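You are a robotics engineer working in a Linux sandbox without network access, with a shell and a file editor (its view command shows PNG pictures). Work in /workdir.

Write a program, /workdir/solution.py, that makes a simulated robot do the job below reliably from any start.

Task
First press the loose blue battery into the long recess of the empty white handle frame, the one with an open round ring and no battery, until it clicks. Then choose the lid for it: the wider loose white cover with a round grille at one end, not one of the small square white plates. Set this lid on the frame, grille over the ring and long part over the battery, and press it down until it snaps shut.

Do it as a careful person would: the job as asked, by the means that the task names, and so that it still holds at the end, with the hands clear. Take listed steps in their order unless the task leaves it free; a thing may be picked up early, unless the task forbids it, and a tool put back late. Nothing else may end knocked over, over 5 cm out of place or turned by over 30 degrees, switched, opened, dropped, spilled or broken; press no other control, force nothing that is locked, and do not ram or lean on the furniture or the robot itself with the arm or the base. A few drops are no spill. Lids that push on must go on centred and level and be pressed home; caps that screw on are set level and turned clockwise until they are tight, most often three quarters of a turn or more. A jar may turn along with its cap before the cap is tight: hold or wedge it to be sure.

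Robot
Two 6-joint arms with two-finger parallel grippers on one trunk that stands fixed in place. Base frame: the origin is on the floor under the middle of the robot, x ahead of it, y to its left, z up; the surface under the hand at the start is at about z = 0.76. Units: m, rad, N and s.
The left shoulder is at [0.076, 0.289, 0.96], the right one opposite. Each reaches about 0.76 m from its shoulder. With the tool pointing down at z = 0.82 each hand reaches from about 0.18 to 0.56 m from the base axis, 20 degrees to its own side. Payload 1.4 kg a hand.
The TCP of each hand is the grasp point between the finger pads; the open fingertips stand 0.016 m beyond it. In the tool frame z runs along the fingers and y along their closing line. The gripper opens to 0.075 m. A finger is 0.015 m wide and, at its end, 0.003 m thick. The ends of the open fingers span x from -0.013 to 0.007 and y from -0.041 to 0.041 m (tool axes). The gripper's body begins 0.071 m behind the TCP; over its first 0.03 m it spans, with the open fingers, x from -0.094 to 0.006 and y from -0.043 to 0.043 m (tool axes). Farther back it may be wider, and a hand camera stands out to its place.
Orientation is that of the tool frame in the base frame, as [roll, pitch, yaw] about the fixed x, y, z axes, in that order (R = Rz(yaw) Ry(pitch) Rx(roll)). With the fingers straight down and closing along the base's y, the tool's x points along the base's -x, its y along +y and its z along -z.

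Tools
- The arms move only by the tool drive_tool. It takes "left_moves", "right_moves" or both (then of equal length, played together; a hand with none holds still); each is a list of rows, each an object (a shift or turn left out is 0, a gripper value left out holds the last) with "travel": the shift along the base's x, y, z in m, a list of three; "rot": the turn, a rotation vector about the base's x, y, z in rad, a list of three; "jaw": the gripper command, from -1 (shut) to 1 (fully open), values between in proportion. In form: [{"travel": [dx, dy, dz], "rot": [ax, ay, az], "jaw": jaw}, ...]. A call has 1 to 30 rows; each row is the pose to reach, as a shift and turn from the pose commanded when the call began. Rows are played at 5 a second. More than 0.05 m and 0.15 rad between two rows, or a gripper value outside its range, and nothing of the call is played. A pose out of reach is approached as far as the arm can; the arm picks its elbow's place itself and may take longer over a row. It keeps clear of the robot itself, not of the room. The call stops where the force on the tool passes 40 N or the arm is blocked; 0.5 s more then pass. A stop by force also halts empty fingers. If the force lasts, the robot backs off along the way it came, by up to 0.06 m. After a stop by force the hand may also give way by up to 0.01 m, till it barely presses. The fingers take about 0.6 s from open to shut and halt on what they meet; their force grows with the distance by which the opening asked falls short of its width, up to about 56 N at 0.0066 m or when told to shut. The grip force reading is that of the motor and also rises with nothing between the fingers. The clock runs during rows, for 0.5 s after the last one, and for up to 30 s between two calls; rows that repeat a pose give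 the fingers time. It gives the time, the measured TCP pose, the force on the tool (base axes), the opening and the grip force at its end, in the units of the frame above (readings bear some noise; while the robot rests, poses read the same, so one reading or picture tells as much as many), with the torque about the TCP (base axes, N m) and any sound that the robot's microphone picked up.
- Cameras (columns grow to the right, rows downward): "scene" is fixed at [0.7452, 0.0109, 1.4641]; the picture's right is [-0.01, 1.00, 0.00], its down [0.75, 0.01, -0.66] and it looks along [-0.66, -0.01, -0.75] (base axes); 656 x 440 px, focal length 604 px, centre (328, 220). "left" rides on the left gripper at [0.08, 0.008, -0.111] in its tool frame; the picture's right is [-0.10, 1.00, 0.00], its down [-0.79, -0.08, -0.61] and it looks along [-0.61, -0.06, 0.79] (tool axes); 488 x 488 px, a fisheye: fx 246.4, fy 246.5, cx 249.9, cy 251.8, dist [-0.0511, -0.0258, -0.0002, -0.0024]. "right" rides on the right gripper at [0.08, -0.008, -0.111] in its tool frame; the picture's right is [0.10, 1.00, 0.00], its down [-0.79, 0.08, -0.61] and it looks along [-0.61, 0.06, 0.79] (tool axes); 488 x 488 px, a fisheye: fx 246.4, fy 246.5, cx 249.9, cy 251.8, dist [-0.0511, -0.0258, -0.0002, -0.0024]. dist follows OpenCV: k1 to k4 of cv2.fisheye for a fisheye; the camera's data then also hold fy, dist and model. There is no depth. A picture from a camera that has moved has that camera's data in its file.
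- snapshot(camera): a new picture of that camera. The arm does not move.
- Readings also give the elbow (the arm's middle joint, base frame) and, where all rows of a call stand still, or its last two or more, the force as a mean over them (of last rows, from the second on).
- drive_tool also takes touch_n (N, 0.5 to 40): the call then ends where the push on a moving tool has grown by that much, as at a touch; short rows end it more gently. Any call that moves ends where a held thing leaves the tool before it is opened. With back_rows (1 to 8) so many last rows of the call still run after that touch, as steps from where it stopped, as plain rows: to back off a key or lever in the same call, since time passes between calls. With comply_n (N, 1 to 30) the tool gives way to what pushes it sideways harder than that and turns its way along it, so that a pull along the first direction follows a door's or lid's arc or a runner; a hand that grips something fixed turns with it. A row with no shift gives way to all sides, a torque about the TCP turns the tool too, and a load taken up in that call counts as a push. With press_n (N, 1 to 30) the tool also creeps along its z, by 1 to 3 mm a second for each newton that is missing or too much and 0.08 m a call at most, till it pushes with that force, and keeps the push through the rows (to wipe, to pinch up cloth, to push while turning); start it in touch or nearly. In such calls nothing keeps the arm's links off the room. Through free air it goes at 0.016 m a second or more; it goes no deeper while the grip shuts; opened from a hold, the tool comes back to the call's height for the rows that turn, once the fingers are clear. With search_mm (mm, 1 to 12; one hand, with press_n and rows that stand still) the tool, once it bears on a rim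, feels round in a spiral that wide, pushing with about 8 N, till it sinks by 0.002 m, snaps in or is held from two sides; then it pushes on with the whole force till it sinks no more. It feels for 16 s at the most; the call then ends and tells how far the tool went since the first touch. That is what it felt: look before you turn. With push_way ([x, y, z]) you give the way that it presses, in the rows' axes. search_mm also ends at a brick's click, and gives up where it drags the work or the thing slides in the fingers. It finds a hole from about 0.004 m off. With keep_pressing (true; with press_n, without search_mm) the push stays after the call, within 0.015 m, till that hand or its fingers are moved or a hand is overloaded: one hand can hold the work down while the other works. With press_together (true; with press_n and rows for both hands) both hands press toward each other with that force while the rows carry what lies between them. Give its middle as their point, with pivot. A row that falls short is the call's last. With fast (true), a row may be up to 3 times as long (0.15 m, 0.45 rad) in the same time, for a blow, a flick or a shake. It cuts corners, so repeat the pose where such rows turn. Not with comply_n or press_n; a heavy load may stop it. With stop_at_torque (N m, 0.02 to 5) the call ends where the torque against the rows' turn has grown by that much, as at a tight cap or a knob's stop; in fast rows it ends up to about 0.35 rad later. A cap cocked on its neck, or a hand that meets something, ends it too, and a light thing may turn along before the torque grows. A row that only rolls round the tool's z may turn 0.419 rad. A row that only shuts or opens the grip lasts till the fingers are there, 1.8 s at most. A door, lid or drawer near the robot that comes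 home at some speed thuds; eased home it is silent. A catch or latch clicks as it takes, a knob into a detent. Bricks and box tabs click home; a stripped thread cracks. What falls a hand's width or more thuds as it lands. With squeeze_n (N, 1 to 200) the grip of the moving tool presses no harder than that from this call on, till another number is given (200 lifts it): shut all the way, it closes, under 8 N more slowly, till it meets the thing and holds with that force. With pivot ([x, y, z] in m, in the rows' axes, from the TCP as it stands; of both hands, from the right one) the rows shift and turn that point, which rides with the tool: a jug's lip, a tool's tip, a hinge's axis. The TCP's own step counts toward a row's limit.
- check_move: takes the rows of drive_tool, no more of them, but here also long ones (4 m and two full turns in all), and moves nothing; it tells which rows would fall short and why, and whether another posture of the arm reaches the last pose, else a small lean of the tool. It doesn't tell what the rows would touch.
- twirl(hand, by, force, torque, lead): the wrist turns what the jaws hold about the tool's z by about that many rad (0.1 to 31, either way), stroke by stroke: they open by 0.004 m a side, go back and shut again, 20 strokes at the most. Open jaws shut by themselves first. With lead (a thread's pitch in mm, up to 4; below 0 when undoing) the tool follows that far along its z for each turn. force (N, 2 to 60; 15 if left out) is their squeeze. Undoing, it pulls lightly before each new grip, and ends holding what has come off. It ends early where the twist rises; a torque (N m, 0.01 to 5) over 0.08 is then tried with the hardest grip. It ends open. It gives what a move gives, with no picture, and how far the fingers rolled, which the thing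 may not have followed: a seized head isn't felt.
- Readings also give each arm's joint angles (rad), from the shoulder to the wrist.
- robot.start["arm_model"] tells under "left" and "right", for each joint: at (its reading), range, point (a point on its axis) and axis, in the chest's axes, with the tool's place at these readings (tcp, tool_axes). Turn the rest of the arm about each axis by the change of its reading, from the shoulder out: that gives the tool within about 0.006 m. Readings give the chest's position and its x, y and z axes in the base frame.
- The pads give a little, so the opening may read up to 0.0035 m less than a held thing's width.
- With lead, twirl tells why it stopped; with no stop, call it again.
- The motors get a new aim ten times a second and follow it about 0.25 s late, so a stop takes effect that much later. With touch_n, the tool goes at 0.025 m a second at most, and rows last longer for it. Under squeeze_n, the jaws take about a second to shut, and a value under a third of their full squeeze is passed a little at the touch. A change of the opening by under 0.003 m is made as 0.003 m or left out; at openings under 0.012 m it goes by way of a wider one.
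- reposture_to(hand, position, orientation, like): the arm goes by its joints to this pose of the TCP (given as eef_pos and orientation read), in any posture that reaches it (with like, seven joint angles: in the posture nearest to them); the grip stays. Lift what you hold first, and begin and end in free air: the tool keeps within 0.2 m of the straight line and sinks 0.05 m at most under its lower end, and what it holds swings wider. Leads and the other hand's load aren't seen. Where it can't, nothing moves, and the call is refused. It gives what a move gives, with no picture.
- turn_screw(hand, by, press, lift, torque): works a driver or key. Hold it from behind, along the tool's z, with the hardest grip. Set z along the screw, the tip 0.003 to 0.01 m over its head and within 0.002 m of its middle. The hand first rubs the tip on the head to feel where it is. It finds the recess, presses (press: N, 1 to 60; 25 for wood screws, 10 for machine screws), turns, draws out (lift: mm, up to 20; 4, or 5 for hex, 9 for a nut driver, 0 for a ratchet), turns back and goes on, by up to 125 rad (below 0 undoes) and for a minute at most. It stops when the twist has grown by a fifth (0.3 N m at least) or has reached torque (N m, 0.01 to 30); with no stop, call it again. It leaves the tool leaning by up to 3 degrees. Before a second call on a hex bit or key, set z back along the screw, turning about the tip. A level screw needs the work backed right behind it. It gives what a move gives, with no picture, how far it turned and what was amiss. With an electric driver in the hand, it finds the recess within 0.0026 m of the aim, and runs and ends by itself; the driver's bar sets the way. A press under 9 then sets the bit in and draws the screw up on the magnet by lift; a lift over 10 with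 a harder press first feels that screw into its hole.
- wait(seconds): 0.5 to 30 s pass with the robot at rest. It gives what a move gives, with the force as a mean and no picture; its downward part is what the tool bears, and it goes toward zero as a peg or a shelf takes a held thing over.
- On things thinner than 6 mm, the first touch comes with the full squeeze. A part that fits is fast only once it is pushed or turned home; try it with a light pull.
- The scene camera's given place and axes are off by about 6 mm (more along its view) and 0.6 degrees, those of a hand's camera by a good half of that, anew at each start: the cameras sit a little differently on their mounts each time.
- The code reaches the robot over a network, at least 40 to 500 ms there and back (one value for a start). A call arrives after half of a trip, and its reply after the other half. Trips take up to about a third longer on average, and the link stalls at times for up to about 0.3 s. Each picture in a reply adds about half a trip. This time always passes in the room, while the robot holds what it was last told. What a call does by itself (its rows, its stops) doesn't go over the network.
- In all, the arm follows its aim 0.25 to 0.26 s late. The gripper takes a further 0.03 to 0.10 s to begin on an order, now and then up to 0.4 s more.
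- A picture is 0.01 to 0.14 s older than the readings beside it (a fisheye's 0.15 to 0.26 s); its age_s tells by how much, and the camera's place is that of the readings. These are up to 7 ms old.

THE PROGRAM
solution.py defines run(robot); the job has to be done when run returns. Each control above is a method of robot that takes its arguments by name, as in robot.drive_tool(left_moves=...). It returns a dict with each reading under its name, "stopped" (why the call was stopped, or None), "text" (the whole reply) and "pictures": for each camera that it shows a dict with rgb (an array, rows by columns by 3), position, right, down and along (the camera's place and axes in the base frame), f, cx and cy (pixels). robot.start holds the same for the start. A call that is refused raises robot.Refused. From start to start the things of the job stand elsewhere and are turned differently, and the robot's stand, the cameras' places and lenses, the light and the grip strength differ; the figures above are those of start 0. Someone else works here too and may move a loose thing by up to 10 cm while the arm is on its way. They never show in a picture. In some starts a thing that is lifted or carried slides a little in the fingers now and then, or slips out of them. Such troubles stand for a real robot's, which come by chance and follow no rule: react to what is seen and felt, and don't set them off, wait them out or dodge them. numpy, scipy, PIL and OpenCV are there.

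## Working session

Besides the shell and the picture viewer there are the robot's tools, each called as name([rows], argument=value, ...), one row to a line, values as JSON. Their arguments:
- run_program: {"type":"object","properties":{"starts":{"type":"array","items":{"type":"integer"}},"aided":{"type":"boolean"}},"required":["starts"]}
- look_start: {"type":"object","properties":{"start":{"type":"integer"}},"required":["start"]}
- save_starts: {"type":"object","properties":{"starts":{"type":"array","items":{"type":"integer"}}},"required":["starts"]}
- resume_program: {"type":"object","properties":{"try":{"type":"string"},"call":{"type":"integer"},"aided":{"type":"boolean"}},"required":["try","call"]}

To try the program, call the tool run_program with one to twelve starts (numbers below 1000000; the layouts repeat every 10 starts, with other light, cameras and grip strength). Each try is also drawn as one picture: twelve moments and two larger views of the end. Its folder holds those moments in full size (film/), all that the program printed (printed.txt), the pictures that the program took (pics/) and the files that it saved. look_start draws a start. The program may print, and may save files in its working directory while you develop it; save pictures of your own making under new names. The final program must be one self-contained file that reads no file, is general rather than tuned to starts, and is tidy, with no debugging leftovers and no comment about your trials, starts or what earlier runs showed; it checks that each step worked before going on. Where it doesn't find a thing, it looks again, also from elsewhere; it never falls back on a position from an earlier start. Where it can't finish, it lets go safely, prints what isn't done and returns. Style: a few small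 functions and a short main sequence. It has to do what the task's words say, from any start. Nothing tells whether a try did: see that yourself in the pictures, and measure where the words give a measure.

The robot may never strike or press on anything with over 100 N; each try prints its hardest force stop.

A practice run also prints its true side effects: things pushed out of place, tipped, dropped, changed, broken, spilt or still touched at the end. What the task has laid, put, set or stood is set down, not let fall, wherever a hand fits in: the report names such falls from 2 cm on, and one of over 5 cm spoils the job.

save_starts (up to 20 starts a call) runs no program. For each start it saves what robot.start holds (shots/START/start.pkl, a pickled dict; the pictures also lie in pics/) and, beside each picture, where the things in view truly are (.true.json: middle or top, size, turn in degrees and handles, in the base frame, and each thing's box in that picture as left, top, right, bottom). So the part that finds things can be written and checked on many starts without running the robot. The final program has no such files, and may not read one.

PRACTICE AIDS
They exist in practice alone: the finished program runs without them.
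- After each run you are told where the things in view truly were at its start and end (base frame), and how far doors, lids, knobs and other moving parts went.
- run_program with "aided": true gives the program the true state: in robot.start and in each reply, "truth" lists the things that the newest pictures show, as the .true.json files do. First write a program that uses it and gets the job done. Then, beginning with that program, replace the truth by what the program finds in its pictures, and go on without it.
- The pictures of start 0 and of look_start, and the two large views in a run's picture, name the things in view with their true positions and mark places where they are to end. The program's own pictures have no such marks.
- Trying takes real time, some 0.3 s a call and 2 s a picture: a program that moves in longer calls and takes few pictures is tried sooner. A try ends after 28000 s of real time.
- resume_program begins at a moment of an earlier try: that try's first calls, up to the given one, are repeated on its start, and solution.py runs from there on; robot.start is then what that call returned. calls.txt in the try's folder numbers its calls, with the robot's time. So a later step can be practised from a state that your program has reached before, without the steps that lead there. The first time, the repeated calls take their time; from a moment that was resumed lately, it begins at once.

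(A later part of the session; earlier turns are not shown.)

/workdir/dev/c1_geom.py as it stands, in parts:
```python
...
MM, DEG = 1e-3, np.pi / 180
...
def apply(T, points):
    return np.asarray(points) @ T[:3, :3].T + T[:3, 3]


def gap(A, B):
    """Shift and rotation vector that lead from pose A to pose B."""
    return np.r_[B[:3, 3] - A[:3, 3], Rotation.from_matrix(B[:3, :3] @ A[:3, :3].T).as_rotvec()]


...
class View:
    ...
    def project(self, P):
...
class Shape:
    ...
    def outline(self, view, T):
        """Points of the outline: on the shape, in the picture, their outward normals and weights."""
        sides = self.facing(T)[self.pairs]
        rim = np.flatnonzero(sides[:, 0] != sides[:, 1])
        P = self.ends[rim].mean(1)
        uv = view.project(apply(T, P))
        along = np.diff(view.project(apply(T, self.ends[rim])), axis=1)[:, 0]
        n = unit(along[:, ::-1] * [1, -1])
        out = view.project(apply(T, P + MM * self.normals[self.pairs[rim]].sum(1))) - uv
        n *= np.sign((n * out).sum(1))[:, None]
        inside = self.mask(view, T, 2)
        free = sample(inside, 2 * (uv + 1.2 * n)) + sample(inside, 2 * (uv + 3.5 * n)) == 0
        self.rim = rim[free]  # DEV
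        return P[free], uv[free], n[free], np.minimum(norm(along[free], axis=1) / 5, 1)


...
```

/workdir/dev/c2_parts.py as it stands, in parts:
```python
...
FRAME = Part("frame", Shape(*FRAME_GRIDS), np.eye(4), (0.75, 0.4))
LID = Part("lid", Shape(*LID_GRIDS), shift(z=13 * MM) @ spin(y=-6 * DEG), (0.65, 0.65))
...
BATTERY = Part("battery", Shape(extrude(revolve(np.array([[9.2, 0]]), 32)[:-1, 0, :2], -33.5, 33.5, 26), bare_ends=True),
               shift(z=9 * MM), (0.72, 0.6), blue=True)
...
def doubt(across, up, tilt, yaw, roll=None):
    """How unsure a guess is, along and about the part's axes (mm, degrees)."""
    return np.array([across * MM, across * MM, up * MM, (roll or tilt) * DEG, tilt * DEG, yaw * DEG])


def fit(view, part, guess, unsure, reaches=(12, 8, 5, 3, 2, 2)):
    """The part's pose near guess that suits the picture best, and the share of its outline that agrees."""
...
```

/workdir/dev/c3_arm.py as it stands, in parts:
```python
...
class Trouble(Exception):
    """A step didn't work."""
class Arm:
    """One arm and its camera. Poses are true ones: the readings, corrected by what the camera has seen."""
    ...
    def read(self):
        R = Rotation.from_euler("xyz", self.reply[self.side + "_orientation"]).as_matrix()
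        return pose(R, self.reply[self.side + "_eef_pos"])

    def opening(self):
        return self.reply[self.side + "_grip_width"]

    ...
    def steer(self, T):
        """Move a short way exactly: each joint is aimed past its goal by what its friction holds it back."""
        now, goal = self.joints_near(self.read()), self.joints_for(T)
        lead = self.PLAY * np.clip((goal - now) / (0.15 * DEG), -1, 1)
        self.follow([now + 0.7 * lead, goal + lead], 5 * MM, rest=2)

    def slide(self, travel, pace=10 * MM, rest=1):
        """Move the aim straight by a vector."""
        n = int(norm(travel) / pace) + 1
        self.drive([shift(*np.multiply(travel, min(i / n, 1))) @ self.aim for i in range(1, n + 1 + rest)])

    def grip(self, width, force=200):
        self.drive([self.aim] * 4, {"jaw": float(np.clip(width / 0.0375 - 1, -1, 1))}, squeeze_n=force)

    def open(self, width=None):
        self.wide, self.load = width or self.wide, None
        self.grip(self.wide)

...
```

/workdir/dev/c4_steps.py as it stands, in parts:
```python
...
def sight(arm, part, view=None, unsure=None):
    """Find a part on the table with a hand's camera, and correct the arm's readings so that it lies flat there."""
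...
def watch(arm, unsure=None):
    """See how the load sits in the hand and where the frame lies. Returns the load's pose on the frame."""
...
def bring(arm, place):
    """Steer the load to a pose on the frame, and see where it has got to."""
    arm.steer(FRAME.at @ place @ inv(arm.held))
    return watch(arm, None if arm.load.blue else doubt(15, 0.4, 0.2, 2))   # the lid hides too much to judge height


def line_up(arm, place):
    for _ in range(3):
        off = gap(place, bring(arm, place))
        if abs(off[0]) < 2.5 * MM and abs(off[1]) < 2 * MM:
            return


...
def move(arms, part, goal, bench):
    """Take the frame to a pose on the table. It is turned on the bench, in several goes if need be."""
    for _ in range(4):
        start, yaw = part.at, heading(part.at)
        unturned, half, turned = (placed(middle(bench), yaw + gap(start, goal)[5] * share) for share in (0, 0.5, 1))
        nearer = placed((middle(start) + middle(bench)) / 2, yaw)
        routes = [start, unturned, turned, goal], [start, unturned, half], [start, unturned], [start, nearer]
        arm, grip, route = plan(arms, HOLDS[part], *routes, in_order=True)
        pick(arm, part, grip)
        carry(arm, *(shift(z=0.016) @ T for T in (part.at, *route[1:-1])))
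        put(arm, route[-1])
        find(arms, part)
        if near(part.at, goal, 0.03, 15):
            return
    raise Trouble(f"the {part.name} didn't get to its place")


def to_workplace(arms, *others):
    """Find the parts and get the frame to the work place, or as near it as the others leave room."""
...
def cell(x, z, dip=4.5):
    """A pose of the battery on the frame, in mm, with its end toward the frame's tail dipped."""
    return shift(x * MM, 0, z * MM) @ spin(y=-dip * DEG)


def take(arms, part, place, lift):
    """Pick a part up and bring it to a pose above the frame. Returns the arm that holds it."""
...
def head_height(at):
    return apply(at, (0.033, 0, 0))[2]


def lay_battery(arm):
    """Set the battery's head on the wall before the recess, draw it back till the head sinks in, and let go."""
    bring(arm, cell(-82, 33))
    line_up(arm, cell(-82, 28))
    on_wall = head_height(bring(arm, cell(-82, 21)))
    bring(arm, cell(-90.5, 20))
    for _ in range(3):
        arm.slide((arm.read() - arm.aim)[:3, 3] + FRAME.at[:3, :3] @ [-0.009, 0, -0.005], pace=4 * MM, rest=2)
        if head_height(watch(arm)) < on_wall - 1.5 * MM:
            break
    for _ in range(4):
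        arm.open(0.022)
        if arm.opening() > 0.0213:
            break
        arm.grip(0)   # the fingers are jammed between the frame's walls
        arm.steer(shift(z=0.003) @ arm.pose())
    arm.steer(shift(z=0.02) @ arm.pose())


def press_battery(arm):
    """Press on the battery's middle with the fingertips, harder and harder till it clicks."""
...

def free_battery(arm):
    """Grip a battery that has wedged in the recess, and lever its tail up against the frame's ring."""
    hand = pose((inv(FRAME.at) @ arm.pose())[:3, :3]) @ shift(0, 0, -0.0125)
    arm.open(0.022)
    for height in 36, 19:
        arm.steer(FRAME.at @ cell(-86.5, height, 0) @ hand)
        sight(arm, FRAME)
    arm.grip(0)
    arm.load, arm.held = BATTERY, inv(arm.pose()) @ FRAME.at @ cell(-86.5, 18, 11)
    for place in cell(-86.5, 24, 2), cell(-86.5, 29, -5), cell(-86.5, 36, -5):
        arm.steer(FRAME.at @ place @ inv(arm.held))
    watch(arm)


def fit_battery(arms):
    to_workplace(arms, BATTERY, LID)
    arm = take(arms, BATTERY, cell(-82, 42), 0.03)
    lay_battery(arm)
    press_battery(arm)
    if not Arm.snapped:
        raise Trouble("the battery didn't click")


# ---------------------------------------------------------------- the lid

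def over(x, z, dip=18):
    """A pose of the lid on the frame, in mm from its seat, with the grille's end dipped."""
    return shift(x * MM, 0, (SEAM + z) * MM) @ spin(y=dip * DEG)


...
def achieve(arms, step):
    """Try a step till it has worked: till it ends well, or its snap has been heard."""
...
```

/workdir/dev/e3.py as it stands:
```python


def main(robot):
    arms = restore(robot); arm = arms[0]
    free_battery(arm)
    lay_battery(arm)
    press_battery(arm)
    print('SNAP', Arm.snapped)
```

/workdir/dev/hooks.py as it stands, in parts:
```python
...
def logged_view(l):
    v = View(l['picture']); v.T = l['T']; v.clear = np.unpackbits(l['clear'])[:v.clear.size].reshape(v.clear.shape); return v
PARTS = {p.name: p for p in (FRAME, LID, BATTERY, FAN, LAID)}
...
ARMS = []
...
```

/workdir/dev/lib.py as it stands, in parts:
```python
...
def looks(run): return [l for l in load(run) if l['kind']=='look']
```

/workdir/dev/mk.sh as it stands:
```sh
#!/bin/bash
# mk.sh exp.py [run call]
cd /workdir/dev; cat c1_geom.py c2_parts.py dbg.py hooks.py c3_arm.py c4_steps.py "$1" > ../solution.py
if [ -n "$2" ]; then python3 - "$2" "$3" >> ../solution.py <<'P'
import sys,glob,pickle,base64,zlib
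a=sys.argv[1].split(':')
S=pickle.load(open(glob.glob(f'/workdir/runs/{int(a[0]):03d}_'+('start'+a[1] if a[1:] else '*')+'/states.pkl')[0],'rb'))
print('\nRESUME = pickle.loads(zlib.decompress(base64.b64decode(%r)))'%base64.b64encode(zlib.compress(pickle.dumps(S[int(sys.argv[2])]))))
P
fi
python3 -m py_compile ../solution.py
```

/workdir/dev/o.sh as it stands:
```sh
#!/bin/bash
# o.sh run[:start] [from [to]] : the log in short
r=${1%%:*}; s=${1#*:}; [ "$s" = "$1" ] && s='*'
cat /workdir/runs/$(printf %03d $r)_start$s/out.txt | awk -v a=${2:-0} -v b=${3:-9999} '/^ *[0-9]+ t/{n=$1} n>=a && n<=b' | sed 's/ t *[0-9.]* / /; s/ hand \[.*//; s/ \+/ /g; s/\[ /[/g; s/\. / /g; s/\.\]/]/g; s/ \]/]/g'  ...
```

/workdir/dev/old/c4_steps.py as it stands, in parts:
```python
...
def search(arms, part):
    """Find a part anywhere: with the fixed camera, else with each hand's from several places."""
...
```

View /workdir/pics/m0.png

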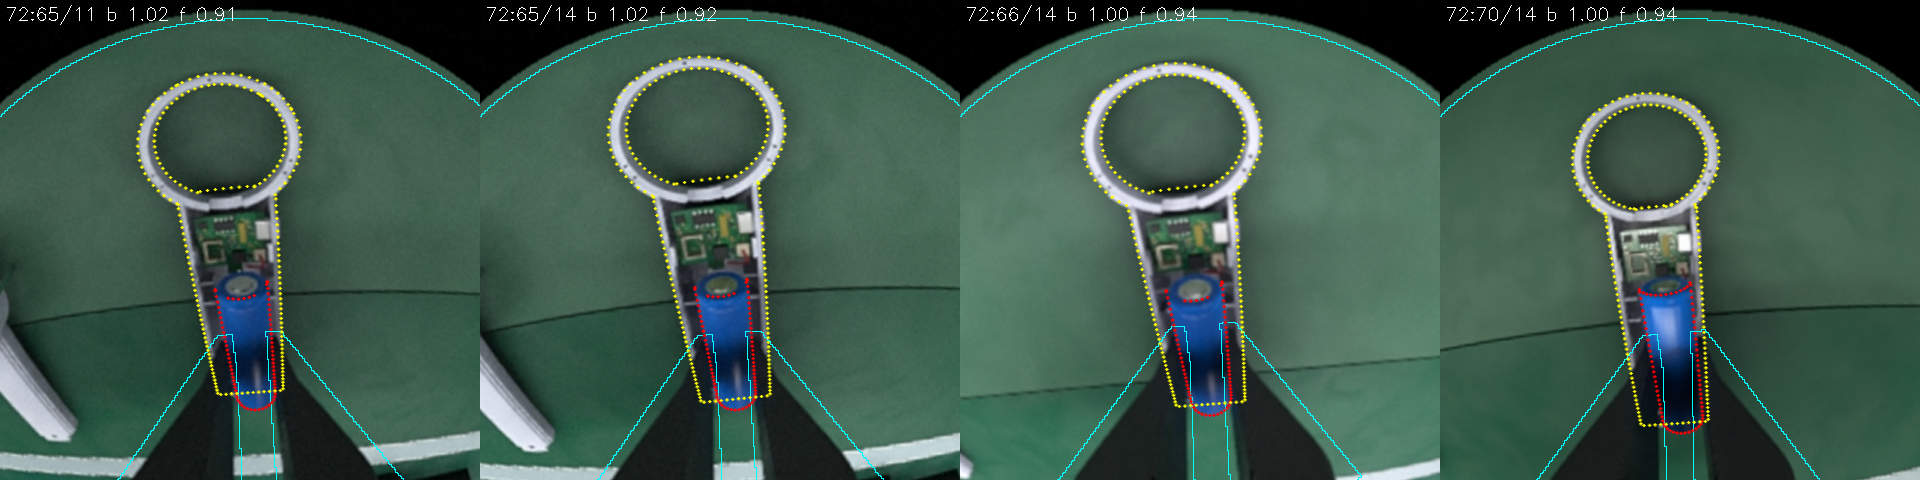

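```bash
cd /workdir; cat dev/lib.py | head -30; python3 - <<'E'
p='dev/c1_geom.py'; s=open(p).read()
s=s.replace("out = view.project(apply(T, P + MM * self.normals[self.pairs[rim]].sum(1))) - uv","out = view.project(apply(T, P + MM * self.normals[self.pairs[rim][~sides[rim]]])) - uv")
open(p,'w').write(s)
E
cat > dev/t39.py <<'E'
exec(open('/workdir/dev/lib.py').read())
note=lambda *a,**k:None
for run in sys.argv[1:]:
    out=[]
    for i,l in enumerate(looks(run)):
        v=logged_view(l)
        for n,T,s in l['fits']:
            if n in PARTS and s>0.6 and (n=='battery' or len(l['fits'])==1):
                T2,s2=fit(v,PARTS[n],v.T@T,doubt(8,8,6,6) if n=='battery' else doubt(15,15,2,2),(8,5,3,2,2))
                g=gap(np.eye(4),inv(v.T@T)@T2)
                if norm(g[:3])>0.6*MM or abs(s2-s)>0.04: out.append('%d %s %.2f>%.2f %s'%(i,n[0],s,s2,(g[:3]*1000).round(1)))
    print(run,' | '.join(out))
E
python3 dev/t39.py 80 72:65 72:66 72:68 72:70 72:72
```

```text
for f in ('c1_geom','c2_parts','dbg','hooks','c3_arm','c4_steps'): exec(open(f'/workdir/dev/{f}.py').read())
import glob,sys
def folder(run):
    a=str(run).split(':'); return glob.glob(f'/workdir/runs/{int(a[0]):03d}_'+('start'+a[1] if a[1:] else '*'))[0]
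def load(run): return pickle.load(open(folder(run)+'/log.pkl','rb'))
def looks(run): return [l for l in load(run) if l['kind']=='look']
80 2 b 1.00>0.74 [ 0.6 -0.  -0.2] | 3 b 1.06>0.74 [ 3.4 -0.   0.2] | 4 b 0.90>0.74 [ 6.8 -0.1  0.6] | 5 b 1.00>0.76 [ 5.  -0.   0.2] | 6 b 0.89>0.79 [ 7.1 -0.1  0.7] | 7 b 1.03>0.78 [ 6.2 -0.1  0.5] | 8 b 0.88>0.57 [-0.5 -0.  -0.3] | 9 b 0.99>0.78 [ 5.4 -0.1  0.4]
72:65 7 b 0.95>0.97 [0.5 0.  0.6] | 8 b 0.99>0.95 [0.3 0.  0.4] | 9 b 0.97>0.89 [-0.2  0.1 -0.3] | 10 b 1.02>0.89 [-0.4 -0.  -0.4] | 11 b 1.02>0.89 [ 0.1 -0.  -0.1] | 12 b 1.02>0.89 [ 0.2 -0.   0. ] | 13 b 1.02>0.87 [ 0.4 -0.  -0. ] | 14 b 1.02>0.85 [0.3 0.  0.1] | 15 b 1.02>0.89 [ 0. -0. -0.] | 18 b 0.79>0.78 [ 2.  -0.2  3.3] | 19 b 0.73>0.73 [ 4.6 -0.7  5.8] | 21 b 0.69>0.96 [5.5 0.  1.5] | 22 b 0.76>0.78 [ 3.3 -0.2  4.6] | 23 b 0.69>0.64 [-0.5  0.2 -0.4] | 24 b 0.74>0.96 [5.3 0.  0.4] | 25 b 0.69>0.71 [ 4.3 -0.1  5.4] | 26 b 0.62>0.60 [ 2.3 -0.   2.8] | 27 b 0.71>0.97 [5.2 0.  0.2] | 28 b 0.85>0.88 [ 2.7 -0.1  3.6] | 29 b 0.63>0.60 [ 0.7 -0.1  0.8] | 30 b 0.83>0.81 [0.6 0.  1.2] | 31 b 0.81>0.93 [ 3.7 -0.2 -2.2] | 32 b 0.85>0.95 [ 2.7 -0.4 -2.8] | 33 b 1.05>0.85 [ 1.6 -0.4  1. ] | 34 b 0.75>0.79 [0.2 0.1 0.2] | 35 b 0.80>0.90 [ 3.7 -0.1 -1.4] | 36 b 0.74>0.70 [0.7 0.  0.7] | 37 b 0.70>0.82 [-0.8  0.  -0.8] | 38 b 0.84>0.90 [ 4.  -0.  -0.9] | 39 b 0.76>0.94 [ 1.5 -0.8 -4.1] | 40 b 0.82>0.95 [ 7.9  0.1 10.7] | 41 b 0.81>0.93 [ 4.4 -0.   0.7] | 42 b 0.66>0.85 [0.6 0.4 0.3] | 43 b 0.79>0.93 [ 7.9 -0.  10.7] | 44 b 0.81>0.93 [ 3.8 -0.  -0.7] | 45 b 0.72>0.76 [4.9 0.9 3.9] | 46 b 0.64>0.80 [2.  0.1 2.5] | 47 b 0.71>0.70 [ 3.6 -0.1  3.7] | 48 b 0.65>0.57 [-1.7 -0.1 -1.4] | 53 b 0.80>0.82 [1.2 0.1 1.8] | 54 b 0.81>0.94 [ 3.9 -0.2 -1.7] | 55 b 0.85>0.85 [-0.8  0.2 -1. ] | 56 b 0.83>0.96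 [ 7.   0.3 11.8] | 57 b 0.81>0.94 [ 3.8 -0.1 -1.3] | 58 b 0.85>1.00 [ 4.   0.1 -2.5] | 59 b 1.00>0.80 [0.9 0.1 0.6] | 60 b 0.79>0.80 [ 1.3 -0.1  1.9] | 61 b 0.70>0.72 [ 3.6 -0.1  3.6] | 62 b 0.70>0.59 [-2.  -0.  -1.5] | 70 b 0.84>0.82 [0.6 0.1 1.1] | 71 b 0.76>0.75 [0.8 0.1 1.2] | 72 b 0.84>0.85 [0.1 0.1 1.7] | 73 b 0.88>0.82 [1.3 0.  1.8] | 74 b 0.83>0.88 [0.8 0.  0.9] | 75 b 0.84>0.95 [-1.3  0.1  2.4] | 76 b 0.80>0.81 [1.8 0.2 2.5] | 77 b 0.71>0.82 [1.1 0.5 1.1] | 78 b 0.80>0.96 [4.2 0.1 2.7] | 79 b 0.86>0.82 [2.8 0.2 3. ] | 80 b 0.85>0.86 [-0.6  0.  -0.8] | 81 b 0.79>0.83 [ 1.4 -0.1  2.8] | 82 b 0.79>0.81 [ 3.  -0.2  4.8] | 84 b 1.04>0.92 [ 1.9 -0.2  1.6]
72:66 8 b 1.00>0.95 [-0.2 -0.  -0.2] | 9 b 0.99>0.91 [-1.2  0.1 -0.9] | 10 b 1.02>0.85 [0.1 0.  0. ] | 11 b 1.00>0.85 [ 0.3 -0.   0.1] | 12 b 1.02>0.81 [ 0.2 -0.1  0.1] | 13 b 1.02>0.78 [ 0.3 -0.   0.2] | 14 b 1.00>0.82 [ 0.3 -0.   0.1] | 15 b 1.01>0.78 [ 0.4 -0.   0.2] | 16 b 1.05>0.86 [ 0.3 -0.   0.2] | 17 b 0.96>0.74 [ 0.3 -0.   0.1] | 31 c 0.85>0.62 [-0.4  7.5  0.8]
72:68 3 f 0.98>0.98 [-0.1  0.6  0.9] | 7 b 0.99>0.98 [ 0.4 -0.1  0.5] | 8 b 1.00>0.96 [ 0.2 -0.   0.2] | 9 b 0.99>0.93 [-0.1  0.  -0.1] | 10 b 1.08>0.99 [-0.1 -0.  -0.1] | 11 b 1.08>0.97 [ 0. -0. -0.] | 12 b 1.06>0.92 [-0. -0. -0.] | 13 b 1.07>0.94 [ 0.2 -0.   0.1] | 14 b 1.07>0.96 [ 0. -0.  0.] | 15 b 1.07>0.98 [-0.  0. -0.] | 25 c 0.74>0.73 [ 0.  -1.2  0.2] | 28 c 0.81>0.59 [1.3 6.  0.7]
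72:70 10 b 0.99>0.98 [ 0.8 -0.   1.4] | 11 b 1.00>0.98 [ 0.8 -0.1  1.3] | 12 b 0.99>0.96 [ 1.1 -0.1  1.5] | 14 b 1.00>0.95 [-0.1 -0.1 -0.1] | 15 b 0.98>0.93 [-0. -0.  0.] | 16 b 1.02>0.97 [ 0.  -0.1  0.1] | 17 b 0.98>0.93 [0.  0.1 0. ] | 18 b 0.98>0.93 [0.1 0.  0.1] | 19 b 1.00>0.95 [ 0.1 -0.   0.1] | 22 l 0.97>0.96 [0.1 0.2 0.8] | 32 c 0.69>0.57 [3.  8.4 1. ] | 33 c 0.81>0.81 [ 0.2 -0.4  1.5]
72:72 7 f 0.96>0.96 [-0.4 -0.2 -0.6] | 10 b 1.00>0.97 [ 1.  -0.1  1.3] | 11 b 1.00>0.94 [ 0.3 -0.   0.4] | 12 b 0.96>0.87 [-0.2  0.  -0.2] | 13 b 0.96>0.81 [ 0.3 -0.   0.2] | 14 b 0.96>0.77 [0.2 0.  0.1] | 15 b 1.05>0.81 [ 0.2 -0.   0.1] | 16 b 1.02>0.81 [ 0.3 -0.   0.2] | 17 b 1.00>0.84 [ 0.3 -0.   0.2] | 18 b 1.05>0.81 [ 0.3 -0.1  0.1] | 19 b 1.05>0.87 [ 0.2 -0.   0.1] | 20 b 1.00>0.83 [ 0.2 -0.   0.1] | 21 b 1.00>0.80 [0.2 0.  0. ] | 22 b 0.94>0.80 [ 0.2 -0.   0.1] | 36 f 0.88>0.93 [ 0.  -0.   0.3] | 39 l 0.86>0.88 [ 0.2 -0.2  0.8] | 49 c 0.74>0.59 [2.3 7.1 0.5] | 50 c 0.93>0.94 [0.2 0.2 0.6]
```

```bash
cd /workdir; python3 - <<'E'
p='dev/c1_geom.py'; s=open(p).read()
s=s.replace("out = view.project(apply(T, P + MM * self.normals[self.pairs[rim][~sides[rim]]])) - uv","out = view.project(apply(T, P + MM * self.normals[self.pairs[rim]].sum(1))) - uv")
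open(p,'w').write(s)
p='dev/c4_steps.py'; s=open(p).read()
a=s.index("def free_battery(arm):"); b=s.index("# ---------------------------------------------------------------- the lid")
s=s[:a]+'''def free_battery(arm):
    """Grip a battery that has wedged in the recess with its head up, and lever its tail out."""
    arm.open(0.022)
    for height in 36, 18:
        arm.steer(FRAME.at @ cell(-86.5, height, 11) @ inv(arm.taken))
        sight(arm, FRAME)
    arm.grip(0)
    if arm.opening() < 0.014:
        raise Trouble("the battery isn't in the recess")
    arm.load, arm.held = BATTERY, arm.taken
    for place in cell(-86.5, 24, 2), cell(-86.5, 29, -5), cell(-86.5, 36, -5):
        arm.steer(FRAME.at @ place @ inv(arm.held))
    watch(arm)


def fit_battery(arms):
    to_workplace(arms, BATTERY, LID)
    arm = take(arms, BATTERY, cell(-82, 42), 0.03)
    for _ in range(3):
        lay_battery(arm)
        press_battery(arm)
        if Arm.snapped:
            return
        print("The battery didn't click.")
        free_battery(arm)
    raise Trouble("the battery doesn't go in")


'''+s[b:]
open(p,'w').write(s)
E
bash dev/mk.sh e3.py 72:67 124
```

```text
(no output)
```

resume_program(try="072_start67", call=124, aided=true)

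```text
start 67: the program ran to its end; ended at 277 s after 45 calls; force stops 0; side effects: none; picture: runs/081_start67/film.png
truly, at the start (base frame, m): handle frame middle [0.261, -0.029, 0.771], turned -165.0 degrees; rear shell middle [0.387, -0.25, 0.779], turned 90.0 degrees; battery cell middle [0.335, 0.12, 0.769], turned 90.0 degrees; screw tray middle [0.619, -0.022, 0.773], turned 94.0 degrees; screw tray middle [0.638, 0.065, 0.773], turned 96.0 degrees; driver bit middle [0.623, 0.265, 0.778], turned to 0.0 degrees (shut 0.0, open 360.0); vane wheel middle [0.438, 0.42, 0.783], turned to 0.0 degrees (shut 0.0, open 360.0); fan rotor middle [0.588, -0.472, 0.793], turned to 0.0 degrees (shut 0.0, open 360.0); motor housing middle [0.588, -0.472, 0.773], turned -135.0 degrees
truly, at the end (base frame, m): handle frame middle [0.344, 0.019, 0.771], turned 93.0 degrees; battery cell middle [0.379, 0.02, 0.778], turned 92.0 degrees; rear shell middle [0.387, -0.25, 0.779], turned 90.0 degrees; screw tray middle [0.619, -0.022, 0.773], turned 94.0 degrees; screw tray middle [0.638, 0.065, 0.773], turned 96.0 degrees; motor plug middle [0.535, -0.429, 0.763], turned -130.0 degrees; driver bit middle [0.623, 0.265, 0.778], turned to 0.0 degrees (shut 0.0, open 360.0); motor lead middle [0.555, -0.442, 0.775]; fan rotor middle [0.588, -0.472, 0.793], turned to 0.0 degrees (shut 0.0, open 360.0); motor housing middle [0.588, -0.472, 0.773], turned -135.0 degrees; vane wheel middle [0.438, 0.42, 0.783], turned to 0.0 degrees (shut 0.0, open 360.0); fan rotor middle [0.745, -0.173, 0.793], turned to 0.0 degrees (shut 0.0, open 360.0); motor housing middle [0.745, -0.173, 0.773], turned 142.0 degrees; driver lever middle [0.719, 0.297,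 0.802], turned to -0.0 degrees (shut 0.0, open 7.0); electric screwdriver middle [0.728, 0.3, 0.778], turned 109.0 degrees; air speed tester middle [0.497, 0.458, 0.778], turned 90.0 degrees
truly, parts that move: driver bit turns from 0 (shut) to 360 (open) degrees: 0 at the start, 0 to 0 on the way, 0 at the end; vane wheel turns from 0 (shut) to 360 (open) degrees: 0 at the start, 0 to 0 on the way, 0 at the end; fan rotor turns from 0 (shut) to 360 (open) degrees: 0 at the start, 0 to 0 on the way, 0 at the end; fan rotor turns from 0 (shut) to 360 (open) degrees: 0 at the start, 0 to 0 on the way, 0 at the end; fan rotor turns from 0 (shut) to 360 (open) degrees: 0 at the start, 0 to 0 on the way, 0 at the end; driver lever turns from 0 (shut) to 7 (open) degrees: -0 at the start, -0 to -0 on the way, -0 at the end
SNAP False
```

```bash
cd /workdir; B=1 W=130 bash dev/o.sh 81 | grep -v see; B=1 bash dev/o.sh 68:60 | grep -m1 -B2 "didn't click"
```

```text
125 l p[390 5 829] off[-2 4 -9] F[1 0 -2] w21.9 F[298 11] -179 b[-86.5 -0.4 18] y0 t16 z1
126 l p[390 8 807] off[0 0 1] F[-7 4 2] w21.9 F[298 11] -179 b[-86.5 -0.4 18] y0 t16 z1
128 l p[389 8 791] off[-0 1 -4] F[5 -4 0] w21.9 F[298 12] -177 b[-86.6 -0.2 18] y0 t12 z2
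130 l p[389 8 790] off[-0 2 -4] F[0 -0 -0] w16.9 F[298 15] -178 b[-86.5 -0.8 19] y-1 t12 z3
131 l p[385 11 795] off[-1 2 -6] F[3 -3 -1] w16.9 F[298 14] -177 b[-83.8 -4.3 22] y1 t4 z11
132 l p[382 12 798] off[-2 4 -8] F[4 -2 -1] w16.9 F[298 14] -177 b[-80.9 -6.5 26] y1 t4 z14
133 l p[383 12 803] off[-2 4 -12] F[1 -0 -2] w16.9 F[298 14] -177 b[-81.8 -5.4 31] y1 t4 z20
 rel [-84.2 -4.6 28.5 mm | -0.2 3.6 0.3 deg]
135 l p[382 9 805] off[-0 0 0] F[-4 2 -0] w16.9 F[298 14] -177 b[-79.6 -0.5 33] y0 t6 z21
 rel [-81.1 0.5 32.0 mm | -0.6 -3.8 0.3 deg]
137 l p[383 10 801] off[1 -0 2] F[-2 1 1] w16.9 F[298 14] -177 b[-81.6 -1.4 27] y0 t6 z14
 rel [-82.2 -1.4 26.2 mm | -0.3 -4.7 0.2 deg]
139 l p[382 9 795] off[3 -1 5] F[3 -1 4] w16.9 F[298 14] -177 b[-80.7 -2.5 21] y0 t6 z9
 rel [-82.6 -1.7 19.0 mm | -0.2 -6.6 0.4 deg]
141 l p[386 10 794] off[-8 3 -6] F[2 -2 -1] w16.9 F[298 14] -177 b[-82.7 -2.4 21] y-1 t6 z9
 rel [-83.9 -1.6 20.5 mm | -0.5 -5.3 -0.0 deg]
143 l p[387 11 794] off[-8 0 5] F[4 -3 3] w16.9 F[298 14] -177 b[-82.7 -2.4 21] y-1 t6 z9
 rel [-83.8 -1.5 21.6 mm | -0.6 -4.6 -0.2 deg]
145 l p[387 11 796] off[-9 -0 5] F[2 -4 4] w16.9 F[298 14] -177 b[-82.7 -2.4 21] y-1 t6 z9
 rel [-83.9 -1.3 20.9 mm | -0.7 -5.1 -0.4 deg]
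147 l p[387 11 795] off[-9 -0 5] F[2 -4 2] w16.9 F[298 14] -177 b[-82.7 -2.4 21] y-1 t6 z9
 rel [-83.9 -1.4 21.3 mm | -0.5 -4.7 -0.4 deg]
149 l p[394 9 794] off[-2 -2 4] F[-0 -0 1] w21.9 F[294 16] -177 b[-85.5 0.8 18] y-1 t12 z3
150 l p[392 11 809] off[-4 3 -12] F[0 -1 -2] w21.9 F[294 16] -177 b[-85.5 0.8 18] y-1 t12 z3
151 l p[393 9 812] off[-2 2 -9] F[4 -3 -1] w9.7 F[294 16] -177 b[-85.5 0.8 18] y-1 t12 z3
152 l p[396 11 808] off[1 -1 4] F[-2 0 2] w9.7 F[294 16] -177 b[-85.5 0.8 18] y-1 t12 z3
154 l p[393 10 804] off[3 -0 -2] F[9 -6 0] w9.7 F[293 16] -177 b[-86.6 -0.2 18] y-1 t12 z2
156 l p[393 9 802] off[9 0 12] F[4 -1 6] w9.7 F[293 16] -177 b[-86.6 -0.2 17] y-1 t12 z2
157 l p[393 9 802] off[9 -0 18] F[5 -2 8] w9.7 F[293 16] -177 b[-86.6 -0.2 17] y-1 t12 z2
158 l p[393 9 801] off[9 -0 23] F[5 -2 10] w9.7 F[293 16] -177 b[-86.5 0.8 17] y-1 t12 z2
159 l p[393 9 801] off[8 -0 29] F[5 -1 11] w9.7 F[293 16] -177 b[-86.5 0.8 17] y-1 t12 z2
160 l p[393 9 800] off[9 -0 34] F[5 -0 13] w9.9 F[293 16] -177 b[-86.5 0.8 17] y-1 t12 z2
161 l p[393 8 800] off[9 -1 40] F[3 0 15] w9.9 F[293 16] -177 b[-86.5 0.8 17] y-1 t12 z2
162 l p[393 9 799] off[8 -1 45] F[3 -0 17] w9.9 F[293 16] -177 b[-86.5 0.8 17] y-1 t12 z2
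163 l p[393 9 799] off[9 -0 51] F[1 2 20] w10.0 F[293 16] -177 b[-86.5 0.8 17] y-1 t12 z2
164 l p[393 9 799] off[9 -0 57] F[0 3 22] w10.0 F[293 16] -177 b[-86.5 0.8 17] y-1 t12 z2
165 l p[393 9 798] off[9 -0 62] F[-0 4 23] w10.0 F[293 16] -177 b[-86.5 0.8 17] y-1 t12 z2
166 l p[393 9 798] off[9 -1 68] F[0 4 27] w10.0 F[293 16] -177 b[-86.5 0.8 17] y-1 t12 z2
167 l p[393 8 797] off[9 -1 75] F[-1 6 28] w10.0 F[293 16] -177 b[-86.5 0.8 17] y-1 t12 z2
168 l p[390 13 825] off[-3 5 -12] F[4 -2 -3] w9.7 F[293 16] -177 b[-86.5 0.8 18] y-1 t12 z2
SNAP False
 90 l p[389 -3 798] off[6 -1 76] F[-4 6 29] w10.0 F[299 9] 179 b[-86.5 0.4 17] y0 t17 z1
 91 l p[387 2 827] off[-2 5 -11] F[-3 3 -3] w9.6 F[299 9] 179 b[-86.5 0.4 18] y0 t17 z1
Trouble: the battery didn't click.
```

```bash
cd /workdir; python3 - <<'E'
p='dev/c4_steps.py'; s=open(p).read()
a=s.index("def lay_battery(arm):"); b=s.index("    for _ in range(4):\n        arm.open(0.022)")
s=s[:a]+'''def lay_battery(arm):
    """Set the battery's head on the wall before the recess and draw it back. Returns whether the head has sunk in."""
    bring(arm, cell(-82, 33))
    line_up(arm, cell(-82, 28))
    on_wall = head_height(bring(arm, cell(-82, 21)))
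    for pull in 9, 12, 15:
        arm.steer(FRAME.at @ cell(-90.5, 20) @ inv(arm.held))
        arm.slide((arm.read() - arm.aim)[:3, 3] + FRAME.at[:3, :3] @ [-pull * MM, 0, -4 * MM], pace=4 * MM, rest=2)
        if head_height(watch(arm)) < on_wall - 1.5 * MM:
            return True
    return False


def leave_battery(arm):
'''+s[b:]
a=s.index("    for _ in range(3):\n        lay_battery(arm)"); b=s.index("    raise Trouble(\"the battery doesn't go in\")")
s=s[:a]+'''    for _ in range(4):
        if lay_battery(arm):
            leave_battery(arm)
            press_battery(arm)
            if Arm.snapped:
                return
            print("Trouble: the battery didn't click.")
            free_battery(arm)
'''+s[b:]
open(p,'w').write(s)
E
cat > dev/e4.py <<'E'


def main(robot):
    arms = ARMS; arms += [Arm(robot, 'left'), Arm(robot, 'right')]
    def trial(arms):
        to_workplace(arms, BATTERY, LID)
        arm = take(arms, BATTERY, cell(-82, 42), 0.03)
        for i in range(6):
            print(' TRIAL'); r = lay_battery(arm); print(' RESULT', r)
        leave_battery(arm); press_battery(arm); print('SNAP', Arm.snapped)
    for step in prepare, survey, trial:
        if not achieve(arms, step):
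            return print('NOT DONE', step.__name__)
E
cat > dev/t40.py <<'E'
import glob,re,sys
import numpy as np
for d in sorted(glob.glob(sys.argv[1])):
    L=open(d+'/out.txt').read().split('\n'); seq=None
    for l in L:
        if 'TRIAL' in l: seq=[]
        elif seq is None: continue
        elif 'RESULT' in l: print(d[5:8],d[14:],len(seq),' | '.join(s for z,s in seq if z<24.5),l.split()[1]); seq=None
        elif re.match(r' *\d+ t',l):
            m=re.search(r'b\[(.*?)\] y(-?\d+) t\d+ z(-?\d+)',l); F=re.search(r'F\[[^F]*F\[(.*?)\]',l)
            if m: last=np.array(m.group(1).split(),float); fz=int(m.group(3)); fx=float(F.group(1).split()[0])
        elif 'rel [' in l:
            r=np.array(re.search(r'rel \[(.*?)mm',l).group(1).split(),float); a=np.array(re.search(r'\|(.*?)deg',l).group(1).split(),float)
            seq.append((last[2],'%d (%.0f %.1f %d/%d) h%.1f p%.1f'%(fx,*last,fz,r[2]-33*np.sin(np.radians(a[1])),-a[1])))
E
bash dev/mk.sh e4.py
```

```text
(no output)
```

run_program(starts=[77,78,79,80,81,82], aided=true)

```text
start 77: the program ran to its end; ended at 161 s after 92 calls; force stops 0; side effects: none; picture: runs/082_start77/film.png
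truly, at the start (base frame, m): handle frame middle [0.261, -0.029, 0.771], turned -165.0 degrees; rear shell middle [0.387, -0.25, 0.779], turned 90.0 degrees; battery cell middle [0.335, 0.12, 0.769], turned 90.0 degrees; screw tray middle [0.619, -0.022, 0.773], turned 94.0 degrees; screw tray middle [0.638, 0.065, 0.773], turned 96.0 degrees; fan rotor middle [0.588, -0.472, 0.793], turned to 0.0 degrees (shut 0.0, open 360.0); motor housing middle [0.588, -0.472, 0.773], turned -135.0 degrees; vane wheel middle [0.438, 0.42, 0.783], turned to 0.0 degrees (shut 0.0, open 360.0)
truly, at the end (base frame, m): handle frame middle [0.297, 0.118, 0.771], turned 94.0 degrees; rear shell middle [0.387, -0.25, 0.779], turned 90.0 degrees; vane wheel middle [0.438, 0.42, 0.783], turned to 0.0 degrees (shut 0.0, open 360.0); battery cell middle [0.332, 0.121, 0.771], turned 93.0 degrees; air speed tester middle [0.497, 0.458, 0.778], turned 90.0 degrees; motor plug middle [0.535, -0.429, 0.763], turned -130.0 degrees; motor lead middle [0.555, -0.442, 0.775]; fan rotor middle [0.588, -0.472, 0.793], turned to 0.0 degrees (shut 0.0, open 360.0); motor housing middle [0.588, -0.472, 0.773], turned -135.0 degrees; cell charger cord middle [0.484, 0.65, 0.769]
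truly, parts that move: fan rotor turns from 0 (shut) to 360 (open) degrees: 0 at the start, 0 to 0 on the way, 0 at the end; vane wheel turns from 0 (shut) to 360 (open) degrees: 0 at the start, 0 to 0 on the way, 0 at the end; driver bit turns from 0 (shut) to 360 (open) degrees: 0 at the start, 0 to 0 on the way, 0 at the end; fan button slides from 0 (shut) to 1 (open) mm: -0 at the start, -0 to -0 on the way, -0 at the end; fan rotor turns from 0 (shut) to 360 (open) degrees: 0 at the start, 0 to 0 on the way, 0 at the end; fan rotor turns from 0 (shut) to 360 (open) degrees: 0 at the start, 0 to 0 on the way, 0 at the end; driver lever turns from 0 (shut) to 7 (open) degrees: -0 at the start, -0 to -0 on the way, -0 at the end
Trouble: what the left hand sees doesn't fit its readings.
Trouble: the left arm was stopped: stopped in row 9 (left hand): the held thing left the tool; the commanded pose is now the measured one.

start 78: the program ran to its end; ended at 614 s after 356 calls; force stops 0; side effects: none; picture: runs/082_start78/film.png
truly, at the start (base frame, m): handle frame middle [0.363, 0.073, 0.771], turned 64.0 degrees; battery cell middle [0.385, 0.22, 0.769], turned 90.0 degrees; rear shell middle [0.437, -0.15, 0.779], turned 90.0 degrees
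truly, at the end (base frame, m): handle frame middle [0.382, -0.005, 0.771], turned 92.0 degrees; vane wheel middle [0.488, 0.52, 0.783], turned to 0.0 degrees (shut 0.0, open 360.0); rear shell middle [0.437, -0.15, 0.779], turned 90.0 degrees; motor lead middle [0.606, -0.342, 0.775]; air speed tester middle [0.546, 0.558, 0.778], turned 90.0 degrees; fan rotor middle [0.638, -0.372, 0.793], turned to 0.0 degrees (shut 0.0, open 360.0); motor housing middle [0.638, -0.372, 0.773], turned -135.0 degrees; cell charger plug middle [0.488, 0.71, 0.83], turned 90.0 degrees; driver bit middle [0.673, 0.365, 0.778], turned to 0.0 degrees (shut 0.0, open 360.0); battery cell middle [0.417, -0.004, 0.777], turned 92.0 degrees
truly, parts that move: vane wheel turns from 0 (shut) to 360 (open) degrees: 0 at the start, 0 to 0 on the way, 0 at the end; fan rotor turns from 0 (shut) to 360 (open) degrees: 0 at the start, 0 to 0 on the way, 0 at the end; fan rotor turns from 0 (shut) to 360 (open) degrees: 0 at the start, 0 to 0 on the way, 0 at the end; fan rotor turns from 0 (shut) to 360 (open) degrees: 0 at the start, 0 to 0 on the way, 0 at the end; driver bit turns from 0 (shut) to 360 (open) degrees: 0 at the start, 0 to 0 on the way, 0 at the end; fan button slides from 0 (shut) to 1 (open) mm: -0 at the start, -0 to -0 on the way, -0 at the end; driver lever turns from 0 (shut) to 7 (open) degrees: -0 at the start, -0 to -0 on the way, -0 at the end
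Trouble: what the left hand sees doesn't fit its readings.
Trouble: what the right hand sees doesn't fit its readings.
Trouble: the frame isn't seen.
Trouble: the frame isn't seen.
Trouble: the frame isn't seen.
Trouble: what the right hand sees doesn't fit its readings.
Trouble: the frame isn't seen.
Trouble: what the left hand sees doesn't fit its readings.
Trouble: the frame isn't seen.
Trouble: what the right hand sees doesn't fit its readings.
NOT DONE trial

start 79: the program ran to its end; ended at 906 s after 513 calls; force stops 0; side effects: none; picture: runs/082_start79/film.png
truly, at the start (base frame, m): handle frame middle [0.328, -0.012, 0.771], turned 27.0 degrees; rear shell middle [0.387, -0.2, 0.779], turned 90.0 degrees; battery cell middle [0.335, 0.17, 0.769], turned 90.0 degrees; fan rotor middle [0.588, -0.422, 0.793], turned to 0.0 degrees (shut 0.0, open 360.0); motor housing middle [0.588, -0.422, 0.773], turned -135.0 degrees; screw tray middle [0.619, 0.028, 0.773], turned 94.0 degrees; screw tray middle [0.638, 0.115, 0.773], turned 96.0 degrees; fan rotor middle [0.745, -0.123, 0.793], turned to 0.0 degrees (shut 0.0, open 360.0); motor housing middle [0.745, -0.123, 0.773], turned 142.0 degrees; driver bit middle [0.623, 0.315, 0.778], turned to 0.0 degrees (shut 0.0, open 360.0); vane wheel middle [0.438, 0.47, 0.783], turned to 0.0 degrees (shut 0.0, open 360.0); cooling plate middle [0.669, -0.451, 0.762], turned 82.0 degrees
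truly, at the end (base frame, m): handle frame middle [0.385, -0.004, 0.771], turned 91.0 degrees; vane wheel middle [0.438, 0.47, 0.783], turned to 0.0 degrees (shut 0.0, open 360.0); rear shell middle [0.387, -0.2, 0.779], turned 90.0 degrees; air speed tester middle [0.497, 0.508, 0.778], turned 90.0 degrees; fan rotor middle [0.588, -0.422, 0.793], turned to 0.0 degrees (shut 0.0, open 360.0); motor housing middle [0.588, -0.422, 0.773], turned -135.0 degrees; driver bit middle [0.623, 0.315, 0.778], turned to 0.0 degrees (shut 0.0, open 360.0); cell charger cord middle [0.484, 0.7, 0.769]; battery cell middle [0.42, -0.003, 0.777], turned 90.0 degrees
truly, parts that move: fan rotor turns from 0 (shut) to 360 (open) degrees: 0 at the start, 0 to 0 on the way, 0 at the end; fan rotor turns from 0 (shut) to 360 (open) degrees: 0 at the start, 0 to 0 on the way, 0 at the end; driver bit turns from 0 (shut) to 360 (open) degrees: 0 at the start, 0 to 0 on the way, 0 at the end; vane wheel turns from 0 (shut) to 360 (open) degrees: 0 at the start, 0 to 0 on the way, 0 at the end; fan rotor turns from 0 (shut) to 360 (open) degrees: 0 at the start, 0 to 0 on the way, 0 at the end; driver lever turns from 0 (shut) to 7 (open) degrees: -0 at the start, -0 to -0 on the way, -0 at the end; fan button slides from 0 (shut) to 1 (open) mm: -0 at the start, -0 to -0 on the way, -0 at the end
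Trouble: what the left hand sees doesn't fit its readings.
Trouble: what the right hand sees doesn't fit its readings.
Trouble: what the left hand sees doesn't fit its readings.
Trouble: the frame isn't seen.
Trouble: what the left hand sees doesn't fit its readings.
Trouble: the frame isn't seen.
Trouble: the frame isn't seen.
Trouble: the frame isn't seen.
Trouble: what the left hand sees doesn't fit its readings.
Trouble: what the right hand sees doesn't fit its readings.
NOT DONE trial

start 80: the program ran to its end; ended at 617 s after 371 calls; force stops 0; side effects: none; picture: runs/082_start80/film.png
truly, at the start (base frame, m): handle frame middle [0.338, -0.043, 0.771], turned -103.0 degrees; rear shell middle [0.387, -0.2, 0.779], turned 90.0 degrees; battery cell middle [0.335, 0.17, 0.769], turned 90.0 degrees; screw tray middle [0.619, 0.028, 0.773], turned 94.0 degrees; screw tray middle [0.638, 0.115, 0.773], turned 96.0 degrees
truly, at the end (base frame, m): handle frame middle [0.306, 0.167, 0.771], turned 90.0 degrees; rear shell middle [0.387, -0.2, 0.779], turned 90.0 degrees; battery cell middle [0.341, 0.167, 0.775], turned 91.0 degrees; motor plug middle [0.535, -0.379, 0.763], turned -130.0 degrees; motor lead middle [0.555, -0.392, 0.775]; air speed tester middle [0.497, 0.508, 0.778], turned 90.0 degrees; fan rotor middle [0.588, -0.422, 0.793], turned to 0.0 degrees (shut 0.0, open 360.0); motor housing middle [0.588, -0.422, 0.773], turned -135.0 degrees; driver bit middle [0.623, 0.315, 0.778], turned to 0.0 degrees (shut 0.0, open 360.0); cooling plate middle [0.669, -0.451, 0.762], turned 82.0 degrees
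truly, parts that move: vane wheel turns from 0 (shut) to 360 (open) degrees: 0 at the start, 0 to 0 on the way, 0 at the end; fan rotor turns from 0 (shut) to 360 (open) degrees: 0 at the start, 0 to 0 on the way, 0 at the end; driver bit turns from 0 (shut) to 360 (open) degrees: 0 at the start, 0 to 0 on the way, 0 at the end; fan rotor turns from 0 (shut) to 360 (open) degrees: 0 at the start, 0 to 0 on the way, 0 at the end; fan rotor turns from 0 (shut) to 360 (open) degrees: 0 at the start, 0 to 0 on the way, 0 at the end; driver lever turns from 0 (shut) to 7 (open) degrees: -0 at the start, -0 to -0 on the way, -0 at the end; fan button slides from 0 (shut) to 1 (open) mm: -0 at the start, -0 to -0 on the way, -0 at the end
Trouble: what the left hand sees doesn't fit its readings.
Trouble: what the left hand sees doesn't fit its readings.
Trouble: what the right hand sees doesn't fit its readings.
Trouble: the frame isn't seen.
Trouble: the frame isn't seen.
Trouble: the frame isn't seen.
Trouble: what the left hand sees doesn't fit its readings.
Trouble: what the right hand sees doesn't fit its readings.
Trouble: the frame isn't seen.
Trouble: what the left hand sees doesn't fit its readings.
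NOT DONE trial

start 81: the program ran to its end; ended at 643 s after 395 calls; force stops 0; side effects: none; picture: runs/082_start81/film.png
truly, at the start (base frame, m): handle frame middle [0.275, 0.013, 0.771], turned -50.0 degrees; battery cell middle [0.385, 0.17, 0.769], turned 90.0 degrees; rear shell middle [0.437, -0.2, 0.779], turned 90.0 degrees; vane wheel middle [0.488, 0.47, 0.783], turned to 0.0 degrees (shut 0.0, open 360.0); screw tray middle [0.669, 0.028, 0.773], turned 94.0 degrees; screw tray middle [0.688, 0.115, 0.773], turned 96.0 degrees
truly, at the end (base frame, m): handle frame middle [0.385, 0.002, 0.771], turned 95.0 degrees; rear shell middle [0.437, -0.2, 0.779], turned 90.0 degrees; vane wheel middle [0.488, 0.47, 0.783], turned to 0.0 degrees (shut 0.0, open 360.0); motor lead middle [0.605, -0.392, 0.775]; air speed tester middle [0.547, 0.508, 0.778], turned 90.0 degrees; battery cell middle [0.42, 0.005, 0.774], turned 93.0 degrees; fan rotor middle [0.638, -0.422, 0.793], turned to 0.0 degrees (shut 0.0, open 360.0); cell charger plug middle [0.488, 0.66, 0.83], turned 90.0 degrees; motor housing middle [0.638, -0.422, 0.773], turned -135.0 degrees; driver bit middle [0.673, 0.315, 0.778], turned to 0.0 degrees (shut 0.0, open 360.0)
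truly, parts that move: vane wheel turns from 0 (shut) to 360 (open) degrees: 0 at the start, 0 to 0 on the way, 0 at the end; fan rotor turns from 0 (shut) to 360 (open) degrees: 0 at the start, 0 to 0 on the way, 0 at the end; fan button slides from 0 (shut) to 1 (open) mm: -0 at the start, -0 to -0 on the way, -0 at the end; fan rotor turns from 0 (shut) to 360 (open) degrees: 0 at the start, 0 to 0 on the way, 0 at the end; fan rotor turns from 0 (shut) to 360 (open) degrees: 0 at the start, 0 to 0 on the way, 0 at the end; driver bit turns from 0 (shut) to 360 (open) degrees: 0 at the start, 0 to 0 on the way, 0 at the end; driver lever turns from 0 (shut) to 7 (open) degrees: -0 at the start, -0 to -0 on the way, -0 at the end
Trouble: what the left hand sees doesn't fit its readings.
Trouble: what the left hand sees doesn't fit its readings.
Trouble: the frame isn't seen.
Trouble: the frame isn't seen.
Trouble: the frame isn't seen.
Trouble: what the left hand sees doesn't fit its readings.
Trouble: the frame isn't seen.
Trouble: the frame isn't seen.
Trouble: what the right hand sees doesn't fit its readings.
Trouble: the frame isn't seen.
NOT DONE trial

start 82: the program ran to its end; ended at 546 s after 305 calls; force stops 0; side effects: none; picture: runs/082_start82/film.png
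truly, at the start (base frame, m): handle frame middle [0.217, -0.07, 0.771], turned 9.0 degrees; rear shell middle [0.387, -0.15, 0.779], turned 90.0 degrees; battery cell middle [0.335, 0.22, 0.769], turned 90.0 degrees; screw tray middle [0.619, 0.078, 0.773], turned 94.0 degrees; motor lead middle [0.556, -0.342, 0.775]; screw tray middle [0.638, 0.165, 0.773], turned 96.0 degrees; fan rotor middle [0.588, -0.372, 0.793], turned to 0.0 degrees (shut 0.0, open 360.0); motor housing middle [0.588, -0.372, 0.773], turned -135.0 degrees; driver bit middle [0.623, 0.365, 0.778], turned to 0.0 degrees (shut 0.0, open 360.0)
truly, at the end (base frame, m): handle frame middle [0.311, 0.129, 0.771], turned 83.0 degrees; vane wheel middle [0.438, 0.52, 0.783], turned to 0.0 degrees (shut 0.0, open 360.0); rear shell middle [0.387, -0.15, 0.779], turned 90.0 degrees; battery cell middle [0.346, 0.125, 0.771], turned 85.0 degrees; motor lead middle [0.556, -0.342, 0.775]; air speed tester middle [0.496, 0.558, 0.778], turned 90.0 degrees; fan rotor middle [0.588, -0.372, 0.793], turned to 0.0 degrees (shut 0.0, open 360.0); motor housing middle [0.588, -0.372, 0.773], turned -135.0 degrees; driver bit middle [0.623, 0.365, 0.778], turned to 0.0 degrees (shut 0.0, open 360.0)
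truly, parts that move: fan rotor turns from 0 (shut) to 360 (open) degrees: 0 at the start, 0 to 0 on the way, 0 at the end; driver bit turns from 0 (shut) to 360 (open) degrees: 0 at the start, 0 to 0 on the way, 0 at the end; vane wheel turns from 0 (shut) to 360 (open) degrees: 0 at the start, 0 to 0 on the way, 0 at the end; fan rotor turns from 0 (shut) to 360 (open) degrees: 0 at the start, 0 to 0 on the way, 0 at the end; fan rotor turns from 0 (shut) to 360 (open) degrees: 0 at the start, 0 to 0 on the way, 0 at the end; driver lever turns from 0 (shut) to 7 (open) degrees: -0 at the start, -0 to -0 on the way, -0 at the end; fan button slides from 0 (shut) to 1 (open) mm: -0 at the start, -0 to -0 on the way, -0 at the end
topped: stopped in row 7 (left hand): the held thing left the tool; the commanded pose is now the measured one.
Trouble: what the right hand sees doesn't fit its readings.
Trouble: what the left hand sees doesn't fit its readings.
Trouble: the frame isn't seen.
Trouble: the left arm was stopped: stopped in row 12 (left hand): the held thing left the tool; the commanded pose is now the measured one.
Trouble: what the left hand sees doesn't fit its readings.
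Trouble: the left arm was stopped: stopped in row 7 (left hand): the held thing left the tool; the commanded pose is now the measured one.
```

```bash
cd /workdir; python3 dev/t40.py 'runs/082_*'
```

```text
082 77 6 304 (-78 -3.1 22/10) h22.8 p5.7 | 310 (-88 0.3 20/9) h21.5 p3.8 | 322 (-86 -0.8 19/7) h20.7 p4.6 True
082 78 5 299 (-82 0.5 21/9) h23.6 p5.1 | 307 (-88 -0.6 19/7) h21.5 p4.2 True
082 79 4 302 (-80 -1.0 22/10) h23.7 p5.9 | 310 (-88 -0.0 21/9) h22.1 p3.1 True
082 79 5 308 (-80 -1.0 22/10) h23.9 p4.3 | 314 (-88 -1.0 20/8) h22.6 p4.8 | 327 (-88 -0.7 19/7) h21.0 p3.4 True
082 80 4 296 (-80 -1.0 22/9) h25.0 p4.5 | 304 (-88 -0.6 19/6) h23.2 p5.6 True
082 81 5 296 (-80 1.0 22/9) h24.7 p5.1 | 306 (-88 1.9 20/7) h23.7 p4.0 | 315 (-88 -0.7 19/6) h22.4 p4.4 True
082 81 8  False
082 82 4 302 (-82 -1.1 21/8) h24.8 p4.3 | 307 (-87 1.2 19/6) h22.9 p5.8 True
082 82 8  False
```

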